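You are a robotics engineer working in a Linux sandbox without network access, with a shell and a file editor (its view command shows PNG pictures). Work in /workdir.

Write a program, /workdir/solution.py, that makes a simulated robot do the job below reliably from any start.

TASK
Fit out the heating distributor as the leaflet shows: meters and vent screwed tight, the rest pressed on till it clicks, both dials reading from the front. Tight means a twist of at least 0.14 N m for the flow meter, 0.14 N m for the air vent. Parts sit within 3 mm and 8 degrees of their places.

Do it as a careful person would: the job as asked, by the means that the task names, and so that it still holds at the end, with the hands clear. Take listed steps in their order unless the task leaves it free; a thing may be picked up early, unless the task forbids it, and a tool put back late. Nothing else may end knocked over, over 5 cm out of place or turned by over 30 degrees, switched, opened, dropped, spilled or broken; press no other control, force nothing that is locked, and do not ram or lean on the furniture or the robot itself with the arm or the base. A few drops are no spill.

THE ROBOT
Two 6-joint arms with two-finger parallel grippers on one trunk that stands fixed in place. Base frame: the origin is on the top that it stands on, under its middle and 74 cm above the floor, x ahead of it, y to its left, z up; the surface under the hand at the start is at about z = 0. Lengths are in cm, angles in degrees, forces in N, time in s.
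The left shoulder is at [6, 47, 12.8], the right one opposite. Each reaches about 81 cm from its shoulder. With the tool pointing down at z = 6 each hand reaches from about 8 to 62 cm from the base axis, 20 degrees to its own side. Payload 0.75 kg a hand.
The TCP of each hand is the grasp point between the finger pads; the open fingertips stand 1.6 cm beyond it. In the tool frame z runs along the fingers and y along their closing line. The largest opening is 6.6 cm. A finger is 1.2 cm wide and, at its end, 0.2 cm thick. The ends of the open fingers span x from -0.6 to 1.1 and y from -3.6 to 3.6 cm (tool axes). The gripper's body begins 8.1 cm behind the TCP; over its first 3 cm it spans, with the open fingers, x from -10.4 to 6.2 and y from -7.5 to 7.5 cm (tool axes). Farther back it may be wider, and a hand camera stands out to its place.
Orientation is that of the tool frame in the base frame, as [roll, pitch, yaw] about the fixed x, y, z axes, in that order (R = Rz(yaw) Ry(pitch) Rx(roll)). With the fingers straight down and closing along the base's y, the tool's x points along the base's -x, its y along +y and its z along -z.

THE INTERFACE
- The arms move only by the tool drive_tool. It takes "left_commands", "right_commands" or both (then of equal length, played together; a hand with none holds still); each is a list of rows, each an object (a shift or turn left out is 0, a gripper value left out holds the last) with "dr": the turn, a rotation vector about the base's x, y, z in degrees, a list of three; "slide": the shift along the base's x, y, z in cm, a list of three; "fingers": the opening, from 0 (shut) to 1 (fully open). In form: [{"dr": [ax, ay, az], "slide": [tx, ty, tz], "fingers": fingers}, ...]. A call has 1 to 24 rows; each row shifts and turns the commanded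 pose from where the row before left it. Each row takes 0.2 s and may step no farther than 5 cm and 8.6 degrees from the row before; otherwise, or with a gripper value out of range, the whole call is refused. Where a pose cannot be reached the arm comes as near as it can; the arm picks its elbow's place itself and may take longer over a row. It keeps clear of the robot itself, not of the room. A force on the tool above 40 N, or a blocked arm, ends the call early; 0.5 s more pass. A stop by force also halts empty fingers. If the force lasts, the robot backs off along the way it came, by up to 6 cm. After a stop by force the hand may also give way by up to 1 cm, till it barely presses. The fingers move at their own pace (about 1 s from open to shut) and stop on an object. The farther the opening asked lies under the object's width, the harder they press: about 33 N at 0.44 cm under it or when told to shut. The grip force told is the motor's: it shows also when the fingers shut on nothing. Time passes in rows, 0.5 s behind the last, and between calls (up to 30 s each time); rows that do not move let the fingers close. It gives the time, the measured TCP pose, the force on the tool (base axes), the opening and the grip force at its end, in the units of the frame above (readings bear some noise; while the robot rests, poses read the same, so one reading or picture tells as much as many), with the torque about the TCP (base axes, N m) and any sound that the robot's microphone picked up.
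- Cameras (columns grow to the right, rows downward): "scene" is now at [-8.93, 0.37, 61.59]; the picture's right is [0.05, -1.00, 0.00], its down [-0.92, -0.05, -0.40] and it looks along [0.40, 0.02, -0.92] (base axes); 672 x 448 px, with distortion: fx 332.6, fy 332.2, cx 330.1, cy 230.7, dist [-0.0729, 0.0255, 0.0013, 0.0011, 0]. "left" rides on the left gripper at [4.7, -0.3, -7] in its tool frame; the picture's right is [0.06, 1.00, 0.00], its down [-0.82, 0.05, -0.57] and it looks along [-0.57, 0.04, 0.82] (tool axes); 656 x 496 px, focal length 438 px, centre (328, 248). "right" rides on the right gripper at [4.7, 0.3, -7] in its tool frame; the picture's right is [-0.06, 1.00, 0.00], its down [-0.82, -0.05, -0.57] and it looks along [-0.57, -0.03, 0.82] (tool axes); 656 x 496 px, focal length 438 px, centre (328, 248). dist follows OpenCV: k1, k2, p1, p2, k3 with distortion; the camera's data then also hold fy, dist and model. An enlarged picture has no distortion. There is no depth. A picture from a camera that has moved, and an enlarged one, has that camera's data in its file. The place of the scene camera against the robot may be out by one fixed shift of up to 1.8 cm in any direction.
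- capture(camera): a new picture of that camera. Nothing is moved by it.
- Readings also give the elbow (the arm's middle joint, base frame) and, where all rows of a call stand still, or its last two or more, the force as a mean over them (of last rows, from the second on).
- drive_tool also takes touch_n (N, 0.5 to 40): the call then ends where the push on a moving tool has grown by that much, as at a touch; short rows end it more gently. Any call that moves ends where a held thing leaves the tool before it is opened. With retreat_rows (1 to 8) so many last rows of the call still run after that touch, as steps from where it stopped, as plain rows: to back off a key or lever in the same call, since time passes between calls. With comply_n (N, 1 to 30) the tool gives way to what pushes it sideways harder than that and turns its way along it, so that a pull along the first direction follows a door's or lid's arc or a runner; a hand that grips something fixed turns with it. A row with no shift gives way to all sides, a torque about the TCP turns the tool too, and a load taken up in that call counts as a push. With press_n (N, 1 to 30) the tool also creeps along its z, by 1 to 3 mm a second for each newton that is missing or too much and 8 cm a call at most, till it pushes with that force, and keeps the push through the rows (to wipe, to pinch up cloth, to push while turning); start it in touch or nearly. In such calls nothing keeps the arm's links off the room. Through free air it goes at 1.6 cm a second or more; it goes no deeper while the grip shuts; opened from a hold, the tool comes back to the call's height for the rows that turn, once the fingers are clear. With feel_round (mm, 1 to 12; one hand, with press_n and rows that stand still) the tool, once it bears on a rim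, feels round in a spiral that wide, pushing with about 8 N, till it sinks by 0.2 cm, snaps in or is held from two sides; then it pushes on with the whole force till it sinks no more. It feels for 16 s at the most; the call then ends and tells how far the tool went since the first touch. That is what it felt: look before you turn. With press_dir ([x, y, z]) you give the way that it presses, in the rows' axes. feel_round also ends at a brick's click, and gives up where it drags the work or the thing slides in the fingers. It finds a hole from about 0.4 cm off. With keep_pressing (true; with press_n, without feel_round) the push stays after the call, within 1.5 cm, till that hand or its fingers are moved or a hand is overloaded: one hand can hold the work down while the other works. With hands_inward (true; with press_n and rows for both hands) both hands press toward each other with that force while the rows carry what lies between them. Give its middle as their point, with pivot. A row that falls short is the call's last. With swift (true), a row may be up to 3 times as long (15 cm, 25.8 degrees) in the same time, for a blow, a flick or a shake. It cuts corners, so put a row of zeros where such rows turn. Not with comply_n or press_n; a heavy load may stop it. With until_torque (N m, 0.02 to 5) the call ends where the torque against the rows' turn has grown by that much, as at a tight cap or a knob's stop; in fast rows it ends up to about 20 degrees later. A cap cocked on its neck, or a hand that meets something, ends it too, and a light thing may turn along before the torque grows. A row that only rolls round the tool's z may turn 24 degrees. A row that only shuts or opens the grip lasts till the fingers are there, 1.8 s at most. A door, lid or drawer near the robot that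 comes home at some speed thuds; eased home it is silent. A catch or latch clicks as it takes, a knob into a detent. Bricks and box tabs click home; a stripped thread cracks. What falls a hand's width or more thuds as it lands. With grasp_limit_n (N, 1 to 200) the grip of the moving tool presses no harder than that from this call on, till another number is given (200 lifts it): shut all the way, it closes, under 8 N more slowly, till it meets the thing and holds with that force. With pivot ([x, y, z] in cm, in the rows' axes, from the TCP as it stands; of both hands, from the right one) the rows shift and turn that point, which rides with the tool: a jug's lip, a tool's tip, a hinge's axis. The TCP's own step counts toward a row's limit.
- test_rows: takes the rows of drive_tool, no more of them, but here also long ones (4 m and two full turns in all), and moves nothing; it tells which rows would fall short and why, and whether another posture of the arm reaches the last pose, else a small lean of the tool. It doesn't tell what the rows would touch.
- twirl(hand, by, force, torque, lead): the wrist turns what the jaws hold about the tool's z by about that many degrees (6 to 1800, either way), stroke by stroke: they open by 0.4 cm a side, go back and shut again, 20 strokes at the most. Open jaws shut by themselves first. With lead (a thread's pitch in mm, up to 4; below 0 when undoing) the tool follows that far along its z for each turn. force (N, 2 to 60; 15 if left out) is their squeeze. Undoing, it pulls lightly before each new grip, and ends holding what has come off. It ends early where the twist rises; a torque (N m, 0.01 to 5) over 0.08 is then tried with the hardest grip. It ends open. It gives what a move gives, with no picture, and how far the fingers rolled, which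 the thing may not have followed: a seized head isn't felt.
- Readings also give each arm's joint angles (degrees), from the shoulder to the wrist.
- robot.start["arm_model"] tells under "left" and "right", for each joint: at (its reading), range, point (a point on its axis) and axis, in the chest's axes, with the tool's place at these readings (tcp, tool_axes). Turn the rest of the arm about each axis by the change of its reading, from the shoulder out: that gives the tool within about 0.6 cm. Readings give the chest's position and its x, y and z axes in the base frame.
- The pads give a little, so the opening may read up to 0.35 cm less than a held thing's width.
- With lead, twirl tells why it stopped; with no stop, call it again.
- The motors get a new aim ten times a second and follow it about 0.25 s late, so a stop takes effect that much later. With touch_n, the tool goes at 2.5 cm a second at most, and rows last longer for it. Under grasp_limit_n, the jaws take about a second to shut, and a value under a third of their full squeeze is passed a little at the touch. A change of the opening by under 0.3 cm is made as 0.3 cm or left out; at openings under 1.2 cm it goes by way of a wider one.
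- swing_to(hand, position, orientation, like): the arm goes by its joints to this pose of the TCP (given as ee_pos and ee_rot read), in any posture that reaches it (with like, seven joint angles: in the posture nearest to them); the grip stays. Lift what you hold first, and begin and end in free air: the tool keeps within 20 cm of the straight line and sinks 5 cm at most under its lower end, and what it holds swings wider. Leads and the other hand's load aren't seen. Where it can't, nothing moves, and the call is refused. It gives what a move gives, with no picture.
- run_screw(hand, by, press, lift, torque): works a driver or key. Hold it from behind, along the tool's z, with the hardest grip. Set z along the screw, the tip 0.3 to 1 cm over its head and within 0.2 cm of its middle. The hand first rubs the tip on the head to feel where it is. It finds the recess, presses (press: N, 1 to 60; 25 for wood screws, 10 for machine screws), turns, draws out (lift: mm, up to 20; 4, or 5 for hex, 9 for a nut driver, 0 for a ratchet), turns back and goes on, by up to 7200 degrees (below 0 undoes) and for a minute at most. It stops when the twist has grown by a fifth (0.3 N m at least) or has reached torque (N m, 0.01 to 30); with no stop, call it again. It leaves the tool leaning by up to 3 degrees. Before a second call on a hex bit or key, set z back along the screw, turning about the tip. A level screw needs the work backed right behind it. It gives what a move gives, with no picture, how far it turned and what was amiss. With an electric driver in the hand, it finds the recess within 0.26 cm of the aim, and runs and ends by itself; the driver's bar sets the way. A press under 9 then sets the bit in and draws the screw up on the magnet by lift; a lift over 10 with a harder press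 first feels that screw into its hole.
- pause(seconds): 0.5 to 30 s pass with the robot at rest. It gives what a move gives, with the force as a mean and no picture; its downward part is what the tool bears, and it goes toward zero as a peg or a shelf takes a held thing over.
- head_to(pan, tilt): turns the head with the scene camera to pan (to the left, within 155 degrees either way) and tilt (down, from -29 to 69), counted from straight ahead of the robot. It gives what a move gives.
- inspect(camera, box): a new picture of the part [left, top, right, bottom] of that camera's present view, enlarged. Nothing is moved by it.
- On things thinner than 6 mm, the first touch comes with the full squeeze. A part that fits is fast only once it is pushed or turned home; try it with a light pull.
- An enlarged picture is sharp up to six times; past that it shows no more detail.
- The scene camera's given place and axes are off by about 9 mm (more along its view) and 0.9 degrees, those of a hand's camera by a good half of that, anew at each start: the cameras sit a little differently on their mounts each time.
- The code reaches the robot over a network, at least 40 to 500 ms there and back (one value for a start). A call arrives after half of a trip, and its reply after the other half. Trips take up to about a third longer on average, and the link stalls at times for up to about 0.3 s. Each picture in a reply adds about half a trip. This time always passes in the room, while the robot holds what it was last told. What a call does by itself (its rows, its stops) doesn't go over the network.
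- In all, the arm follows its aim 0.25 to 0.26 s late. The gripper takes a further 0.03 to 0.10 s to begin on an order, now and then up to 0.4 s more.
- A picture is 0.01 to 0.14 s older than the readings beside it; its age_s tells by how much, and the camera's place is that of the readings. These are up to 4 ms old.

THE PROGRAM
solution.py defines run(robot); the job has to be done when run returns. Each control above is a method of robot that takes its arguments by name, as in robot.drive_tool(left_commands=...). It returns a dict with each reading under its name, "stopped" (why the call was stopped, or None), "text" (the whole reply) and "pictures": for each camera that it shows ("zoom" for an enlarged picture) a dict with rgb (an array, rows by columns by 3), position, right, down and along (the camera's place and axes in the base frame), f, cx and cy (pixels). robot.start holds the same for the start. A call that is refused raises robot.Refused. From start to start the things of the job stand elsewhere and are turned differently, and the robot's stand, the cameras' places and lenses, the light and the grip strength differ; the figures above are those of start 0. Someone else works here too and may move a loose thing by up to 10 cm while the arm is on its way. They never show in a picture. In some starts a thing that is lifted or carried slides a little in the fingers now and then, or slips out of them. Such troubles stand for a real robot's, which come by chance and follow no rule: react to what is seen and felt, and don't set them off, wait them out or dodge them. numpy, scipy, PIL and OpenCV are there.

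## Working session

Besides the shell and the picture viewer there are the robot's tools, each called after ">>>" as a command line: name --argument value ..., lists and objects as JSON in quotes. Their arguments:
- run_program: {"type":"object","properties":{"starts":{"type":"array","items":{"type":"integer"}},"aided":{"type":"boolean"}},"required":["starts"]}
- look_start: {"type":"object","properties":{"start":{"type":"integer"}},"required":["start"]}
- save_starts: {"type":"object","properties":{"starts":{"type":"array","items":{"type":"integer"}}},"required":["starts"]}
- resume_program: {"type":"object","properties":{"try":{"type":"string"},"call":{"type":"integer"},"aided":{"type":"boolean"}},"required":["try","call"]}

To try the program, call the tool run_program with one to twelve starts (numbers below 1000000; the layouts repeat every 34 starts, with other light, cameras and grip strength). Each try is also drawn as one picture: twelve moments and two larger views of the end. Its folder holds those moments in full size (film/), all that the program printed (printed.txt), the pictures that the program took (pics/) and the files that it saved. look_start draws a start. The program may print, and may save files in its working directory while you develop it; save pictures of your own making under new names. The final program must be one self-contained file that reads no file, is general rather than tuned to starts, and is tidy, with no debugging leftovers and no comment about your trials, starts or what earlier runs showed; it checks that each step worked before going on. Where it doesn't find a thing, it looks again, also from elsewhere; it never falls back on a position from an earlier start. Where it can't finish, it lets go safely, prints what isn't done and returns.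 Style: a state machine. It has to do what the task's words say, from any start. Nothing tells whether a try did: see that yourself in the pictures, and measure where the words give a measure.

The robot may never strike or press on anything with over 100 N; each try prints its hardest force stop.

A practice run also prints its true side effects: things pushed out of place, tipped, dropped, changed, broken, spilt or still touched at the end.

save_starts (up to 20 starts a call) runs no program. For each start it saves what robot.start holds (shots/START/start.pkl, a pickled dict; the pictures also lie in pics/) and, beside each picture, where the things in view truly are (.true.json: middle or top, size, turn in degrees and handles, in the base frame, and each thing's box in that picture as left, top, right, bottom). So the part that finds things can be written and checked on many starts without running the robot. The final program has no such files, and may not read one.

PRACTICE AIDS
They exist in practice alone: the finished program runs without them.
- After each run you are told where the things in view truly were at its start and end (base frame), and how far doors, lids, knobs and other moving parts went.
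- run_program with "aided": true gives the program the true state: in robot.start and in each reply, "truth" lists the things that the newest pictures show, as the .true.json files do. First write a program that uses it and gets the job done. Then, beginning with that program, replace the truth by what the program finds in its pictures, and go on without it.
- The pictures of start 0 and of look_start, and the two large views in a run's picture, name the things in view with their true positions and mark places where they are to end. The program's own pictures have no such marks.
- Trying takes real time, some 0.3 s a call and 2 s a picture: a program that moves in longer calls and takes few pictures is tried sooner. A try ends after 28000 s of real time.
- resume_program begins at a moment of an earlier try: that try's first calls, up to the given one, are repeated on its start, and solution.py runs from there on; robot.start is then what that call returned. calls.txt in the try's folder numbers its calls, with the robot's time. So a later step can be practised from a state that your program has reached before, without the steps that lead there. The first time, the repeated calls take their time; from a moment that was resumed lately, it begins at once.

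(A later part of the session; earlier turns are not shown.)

View /tmp/s0.png

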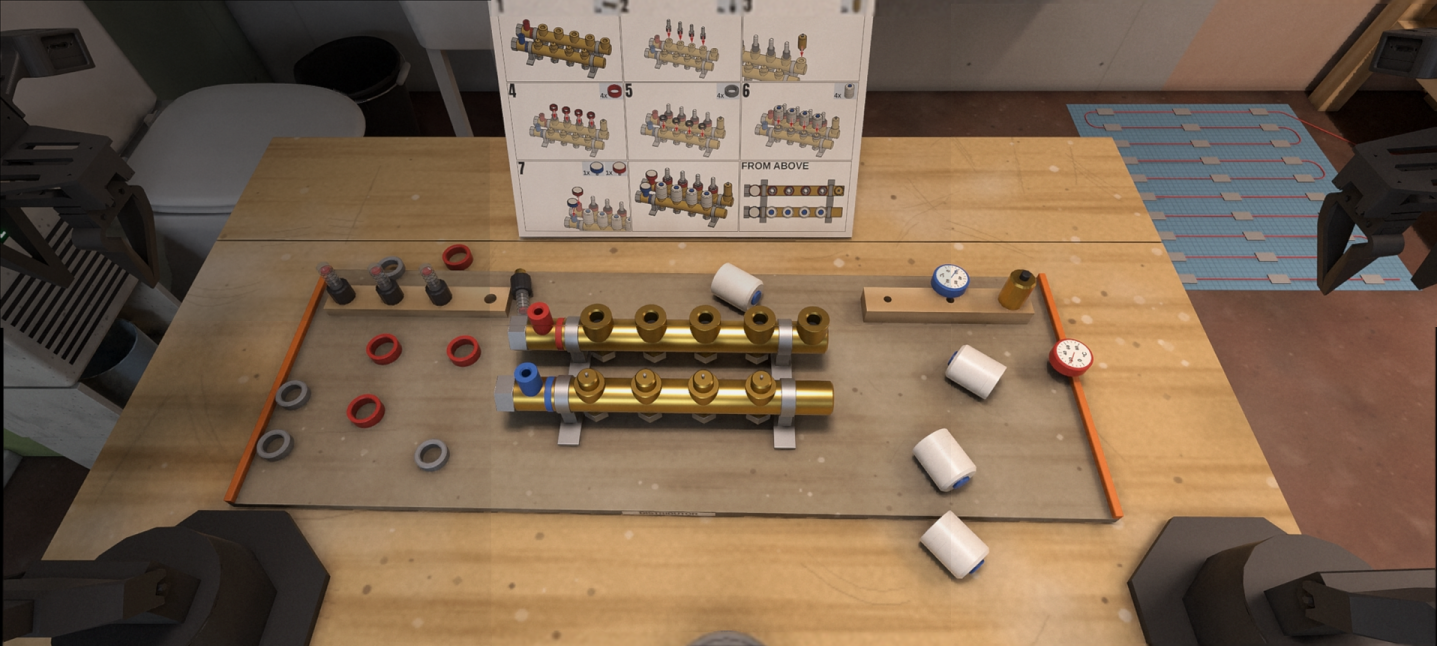

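```bash
cd /workdir && grep -A1 -E "^turn|^regrip" runs/013*/log.txt | grep -v '^--' | paste - - | sed -E 's/ t [0-9.]+ p [^z]*z / /; s/\s+/ /g' | cut -c1-190 | head -60
```

```text
turn -50 [ 0.13 -0.51] F [-1.4, 1.3, -5.8] T [-0.11, -0.17, 0.02] w 2.25 32.6 [-0.07 -0.15 4.04] ([33.8, 13.1, 11.7], -177.0, 0, [8.3, 15.1]) None
turn -100 [-0.08 -0.28] F [0.1, -0.6, -1.5] T [-0.24, -0.01, 0.05] w 2.25 33.1 [-0.15 -0.09 4.02] ([33.8, 13.1, 11.6], 132.0, 0, [8.2, 15.0]) None
turn -150 [-0.19 0.16] F [-2.2, 3.7, -2.5] T [-0.37, -0.15, 0.07] w 2.25 33.2 [-0.13 0.01 3.99] ([33.8, 13.1, 11.6], 82.0, 0, [8.2, 15.0]) None
regrip [0.14 0.01] F [7.0, -7.5, -0.4] T [0.22, 0.25, 0.0] w 2.27 12.4 turn 100 t 54.5 p [33.62 12.95 11.85] z [0.18 0.01] F [0.6, 0.8, 0.9] T [-0.22, -0.02, 0.07] w 2.27 13.3
 [-0.05 -0.05 3.99] ([33.8, 13.1, 11.6], 33.0, 0, [8.2, 15.0]) None turn 50 [0.13 0.01] F [2.9, -2.5, 2.3] T [-0.26, -0.06, 0.08] w 2.27 12.9
 [-0.07 -0.02 3.97] ([33.8, 13.1, 11.6], -17.0, 0, [8.2, 15.0]) None turn 0 [0.02 0.09] F [4.4, -3.9, 4.7] T [0.31, 0.24, 0.05] w 2.3 13.4
 [-0.05 0.02 3.93] ([33.8, 13.1, 11.5], -67.0, 0, [8.1, 14.9]) None turn -50 [0.06 0.04] F [-5.8, 7.2, 0.1] T [-0.13, -0.3, 0.02] w 2.3 12.5
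 [-0.02 0.03 3.92] ([33.8, 13.1, 11.5], -117.0, 0, [8.1, 14.9]) None turn -100 [0.06 0.23] F [3.9, -3.8, 0.7] T [0.16, 0.27, 0.03] w 2.3 13.1
 [0.03 0. 3.89] ([33.8, 13.1, 11.5], -167.0, 0, [8.1, 14.9]) None turn -150 [ 0.06 -0.12] F [-1.5, 2.2, -0.3] T [0.06, -0.16, 0.03] w 2.3 13.1
 [ 0.03 -0.03 3.87] ([33.8, 13.1, 11.5], 143.0, 0, [8.1, 14.9]) None regrip [0.12 0.03] F [-7.1, 9.8, -2.7] T [-0.36, -0.07, -0.04] w 2.3 13.7
turn 100 [0.16 0.03] F [3.7, -3.4, 3.3] T [0.19, 0.25, 0.08] w 2.3 12.9 [-0.04 -0.02 3.88] ([33.8, 13.1, 11.5], 94.0, 0, [8.1, 14.9]) None
turn 50 [ 0.11 -0.07] F [2.9, -3.5, 4.0] T [0.19, 0.23, 0.07] w 2.3 13.2 [-0.04 -0.01 3.86] ([33.8, 13.1, 11.4], 44.0, 0, [8.0, 14.8]) None
turn 0 [ 0.12 -0.03] F [2.8, -3.4, 1.5] T [0.17, 0.26, 0.08] w 2.3 12.8 [-0.03 0.01 3.86] ([33.8, 13.1, 11.4], -5.0, 0, [8.0, 14.8]) None
turn -50 [ 0.01 -0.15] F [2.2, -2.7, 0.6] T [0.19, 0.22, 0.05] w 2.3 12.6 [-0.01 0.01 3.83] ([33.8, 13.1, 11.4], -56.0, 0, [8.0, 14.8]) None
turn -100 [-0.09 0.07] F [3.2, -3.6, 1.1] T [0.24, 0.22, 0.14] w 2.3 13.2 [0. 0. 3.81] ([33.8, 13.1, 11.4], -105.0, 0, [8.0, 14.8]) None
turn -150 [ 0.07 -0. ] F [2.9, -2.9, 0.2] T [0.24, 0.28, 0.09] w 2.3 12.9 [-0.01 0.01 3.77] ([33.8, 13.1, 11.4], -156.0, 0, [8.0, 14.8]) None
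regrip [-0.03 0.22] F [3.5, -4.7, -0.1] T [0.17, 0.13, 0.0] w 2.3 13.1 turn 100 t 110.9 p [33.67 13. 11.58] z [0.01 0.03] F [2.7, -2.4, -0.1] T [0.2, 0.26, 0.06] w 2.3 12.8
 [-0. 0. 3.72] ([33.8, 13.1, 11.3], 155.0, 0, [7.9, 14.7]) None turn 50 [ 0.2 -0.16] F [3.2, -4.1, 1.3] T [0.3, 0.29, 0.09] w 2.3 12.3
 [ 0.01 -0.02 3.69] ([33.8, 13.1, 11.3], 105.0, 0, [7.9, 14.7]) None turn 0 [ 0.16 -0.25] F [5.4, -6.9, 3.4] T [0.28, 0.25, 0.05] w 2.3 12.4
 [-0. -0.05 3.67] ([33.8, 13.1, 11.3], 54.0, 0, [7.9, 14.7]) None turn -50 [-0.01 -0.13] F [3.9, -4.3, 0.5] T [0.08, 0.1, 0.08] w 2.3 12.9
 [-0.03 -0.07 3.66] ([33.8, 13.1, 11.3], 4.0, 0, [7.9, 14.7]) None turn -100 [-0.08 -0.15] F [4.8, -5.6, 1.4] T [0.17, 0.17, 0.09] w 2.3 12.5
 [-0.06 0. 3.65] ([33.8, 13.1, 11.3], -46.0, 0, [7.9, 14.7]) None turn -150 [-0.16 0.3 ] F [2.1, -2.1, -0.7] T [0.0, 0.0, 0.08] w 2.3 13.0
 [-0.06 0.02 3.63] ([33.8, 13.1, 11.2], -96.0, 0, [7.8, 14.6]) None regrip [0. 0.02] F [5.0, -7.2, -3.4] T [0.02, -0.04, 0.01] w 2.3 12.4
turn 100 [0.05 0.12] F [3.1, -3.3, 2.1] T [0.18, 0.22, 0.25] w 2.3 12.8 [0. 0.01 3.58] ([33.8, 13.1, 11.2], -119.0, 0, [7.8, 14.6]) None
turn 50 [ 0.09 -0.16] F [3.3, -4.5, 1.2] T [0.23, 0.23, 0.25] w 2.3 13.1 [-0.08 0.01 3.51] ([33.8, 13.1, 11.2], -122.0, 0, [7.8, 14.6]) None
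turn 0 [ 0.22 -0.31] F [5.0, -7.4, 2.8] T [0.25, 0.11, 0.23] w 2.3 12.6 [ 0.01 -0.03 3.48] ([33.8, 13.1, 11.2], -123.0, 0, [7.8, 14.6]) None
turn -50 [-0.05 -0.33] F [3.6, -5.7, 1.8] T [0.06, 0.15, 0.26] w 2.3 13.7 [-0.01 -0.01 3.46] ([33.8, 13.1, 11.2], -125.0, 0, [7.8, 14.6]) None
turn -100 [-0.13 -0.29] F [4.4, -6.2, 1.3] T [0.19, 0.25, 0.25] w 2.3 13.2 [0.01 0.01 3.46] ([33.8, 13.1, 11.2], -127.0, 0, [7.8, 14.6]) None
turn -150 [-0.02 -0.18] F [-3.9, 4.1, 0.2] T [-0.28, -0.07, 0.22] w 2.3 12.7 [ 0. -0.01 3.58] ([33.8, 13.1, 11.2], -127.0, 0, [7.8, 14.6]) None
regrip [-0. 0.02] F [7.8, -10.6, -0.2] T [0.21, 0.15, 0.02] w 2.3 13.1 turn 100 t 171.7 p [33.63 12.95 11.4 ] z [ 0.2 -0.01] F [2.7, -5.1, 2.7] T [0.17, 0.07, 0.16] w 2.3 13.3
 [-0.03 -0.05 3.54] ([33.8, 13.1, 11.2], -127.0, 0, [7.8, 14.6]) None turn 50 [0.08 0.05] F [2.4, -3.0, 2.2] T [0.25, 0.25, 0.2] w 2.3 12.1
 [-0.06 -0.02 3.52] ([33.8, 13.1, 11.2], -128.0, 0, [7.8, 14.6]) None turn 0 [ 0.33 -0.6 ] F [1.3, -3.9, 0.7] T [-0.29, -0.06, 0.24] w 2.3 12.4
 [ 0.1 -0.12 3.48] ([33.8, 13.1, 11.2], -128.0, 0, [7.8, 14.6]) None turn -50 [-0.02 -0.63] F [4.6, -8.1, 2.8] T [0.23, 0.09, 0.23] w 2.3 15.4
 [-0.02 -0.18 3.45] ([33.8, 13.1, 11.2], -128.0, 0, [7.8, 14.6]) None turn -100 [-0.17 -0.43] F [-1.4, 1.5, 0.2] T [0.33, 0.11, 0.2] w 2.3 15.7
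 [0.05 0.05 3.46] ([33.8, 13.1, 11.2], -128.0, 0, [7.8, 14.6]) None turn -150 [ 0.91 -0.8 ] F [7.7, -6.6, -1.5] T [0.01, -0.05, 0.37] w 2.05 16.0
 [ 0.66 -0.18 3.49] ([33.7, 13.2, 11.2], -127.0, 0, [7.8, 14.6]) None regrip [-0.18 0.4 ] F [-1.2, 0.8, 2.6] T [0.34, 0.22, 0.02] w 2.3 12.6
 #114 drive_tool {} stopped in row 4 (left hand): the held thing left the tool; the commanded pose is now the measured one {} turn -50 [-0.41 0.14] F [1.6, -5.5, 5.0] T [-0.01, -0.26, 0.1] w
 [-0.16 -0.01 4.15] ([33.6, 7.8, 11.7], -174.0, 0, [8.2, 15.1]) None turn -100 [-0.77 0.19] F [-5.9, 6.5, -3.6] T [-0.3, -0.15, 0.08] w 2.25 33.4
 [-0.25 0.07 4.14] ([33.6, 7.8, 11.6], 137.0, 0, [8.2, 15.0]) None turn -150 [-0.88 0.7 ] F [-12.8, 17.0, -9.0] T [-0.07, -0.38, 0.05] w 2.25 33.7
 [-0.23 0.19 4.14] ([33.6, 7.8, 11.6], 86.0, 0, [8.2, 15.0]) None regrip [-0.16 0.26] F [10.6, -16.6, 0.7] T [0.24, 0.26, 0.02] w 2.25 33.9
turn 100 [-0.19 0.55] F [-1.0, -0.4, 3.0] T [-0.12, -0.12, 0.1] w 2.25 32.8 [-0.32 -0.01 3.91] ([33.6, 7.8, 11.6], 125.0, 0, [8.2, 15.0]) None
turn 50 [-0.28 0.81] F [-6.6, 8.0, 0.1] T [-0.3, -0.23, 0.06] w 2.25 33.1 [-0.38 0.2 3.87] ([33.6, 7.8, 11.6], 75.0, 0, [8.2, 15.0]) None
turn 0 [-0.57 0.81] F [-4.7, 3.9, 2.6] T [0.55, 0.16, 0.09] w 2.25 32.4 [-0.26 0.39 3.84] ([33.6, 7.8, 11.6], 25.0, 0, [8.2, 15.0]) None
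turn -50 [-0.49 0.54] F [-2.3, 0.9, 1.1] T [0.53, -0.12, 0.03] w 2.25 32.8 [-0.06 0.41 3.81] ([33.6, 7.8, 11.6], -25.0, 0, [8.2, 15.0]) None
turn -100 [-0.26 0.3 ] F [1.2, -0.3, -0.4] T [0.5, 0.11, 0.03] w 2.25 33.0 [0.11 0.28 3.79] ([33.6, 7.8, 11.5], -75.0, 0, [8.1, 14.9]) None
turn -150 [-0.21 0.17] F [-5.1, 7.0, -4.8] T [0.22, -0.23, 0.05] w 2.25 32.6 [0.11 0.08 3.78] ([33.6, 7.8, 11.5], -125.0, 0, [8.1, 14.9]) None
regrip [-0.16 0.34] F [6.1, -10.6, -0.1] T [0.27, 0.16, -0.02] w 2.25 32.6 turn 100 t 287.3 p [33.26 7.67 11.65] z [-0.18 0.67] F [3.2, -7.5, 8.1] T [0.28, 0.1, 0.11] w 2.25 33.7
 [-0.27 0.07 3.79] ([33.6, 7.8, 11.5], -165.0, 0, [8.1, 14.9]) None turn 50 [-0.47 0.8 ] F [-1.8, 1.5, 4.1] T [0.16, 0.1, 0.1] w 2.25 32.6
 [-0.31 0.19 3.76] ([33.6, 7.8, 11.5], 144.0, 0, [8.1, 14.9]) None turn 0 [-0.56 0.79] F [-0.9, 1.1, 5.5] T [0.57, 0.18, 0.07] w 2.25 33.1
 [-0.21 0.34 3.76] ([33.6, 7.8, 11.5], 94.0, 0, [8.1, 14.9]) None turn -50 [-0.44 0.72] F [-1.2, 1.4, 1.3] T [0.51, -0.14, 0.0] w 2.25 32.4
 [-0.07 0.36 3.73] ([33.6, 7.7, 11.4], 44.0, 0, [8.0, 14.8]) None turn -100 [-0.39 0.55] F [-4.8, 8.1, -0.1] T [0.4, 0.06, 0.06] w 2.25 33.0
 [0.05 0.26 3.71] ([33.6, 7.7, 11.4], -6.0, 0, [8.0, 14.8]) None turn -150 [-0.22 0.38] F [-7.2, 10.4, -2.8] T [-0.08, -0.11, 0.06] w 2.25 32.5
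 [0.03 0.1 3.7 ] ([33.6, 7.7, 11.4], -56.0, 0, [8.0, 14.8]) None regrip [0.05 0.34] F [-2.4, 3.2, -0.1] T [-0.16, -0.02, -0.02] w 2.25 33.2
turn 100 [-0.1 0.3] F [-7.0, 8.5, 0.3] T [-0.35, -0.5, 0.05] w 2.25 32.5 [-0.26 0.02 3.84] ([33.6, 7.7, 11.4], -86.0, 0, [8.0, 14.8]) None
turn 50 [-0.38 0.69] F [-5.5, 6.2, 3.8] T [-0.27, -0.15, 0.09] w 2.25 32.9 [-0.35 0.18 3.81] ([33.6, 7.7, 11.4], -136.0, 0, [8.0, 14.8]) None
turn 0 [-0.43 0.75] F [-2.4, 3.5, 7.0] T [0.56, 0.31, 0.1] w 2.25 33.0 [-0.22 0.36 3.78] ([33.6, 7.7, 11.3], 175.0, 0, [7.9, 14.7]) None
turn -50 [-0.35 0.58] F [-7.6, 11.1, -0.8] T [0.51, 0.01, 0.06] w 2.25 33.3 [-0.05 0.37 3.73] ([33.6, 7.7, 11.3], 125.0, 0, [7.9, 14.7]) None
turn -100 [-0.21 0.4 ] F [-0.7, 3.5, -0.6] T [0.43, 0.15, 0.08] w 2.25 33.0 [0.09 0.27 3.73] ([33.6, 7.7, 11.3], 76.0, 0, [7.9, 14.7]) None
turn -150 [-0.17 0.23] F [-3.2, 5.6, 0.7] T [0.27, 0.12, 0.06] w 2.25 33.4 [0.06 0.09 3.71] ([33.6, 7.7, 11.3], 26.0, 0, [7.9, 14.7]) None
regrip [-0.13 0.12] F [-11.0, 14.3, -1.7] T [-0.33, -0.24, 0.0] w 2.25 32.6 turn 100 t 342.8 p [33.27 7.61 11.59] z [-0.18 0.5 ] F [-1.9, -0.2, 3.2] T [-0.41, -0.21, 0.13] w 2.25 32.8
```

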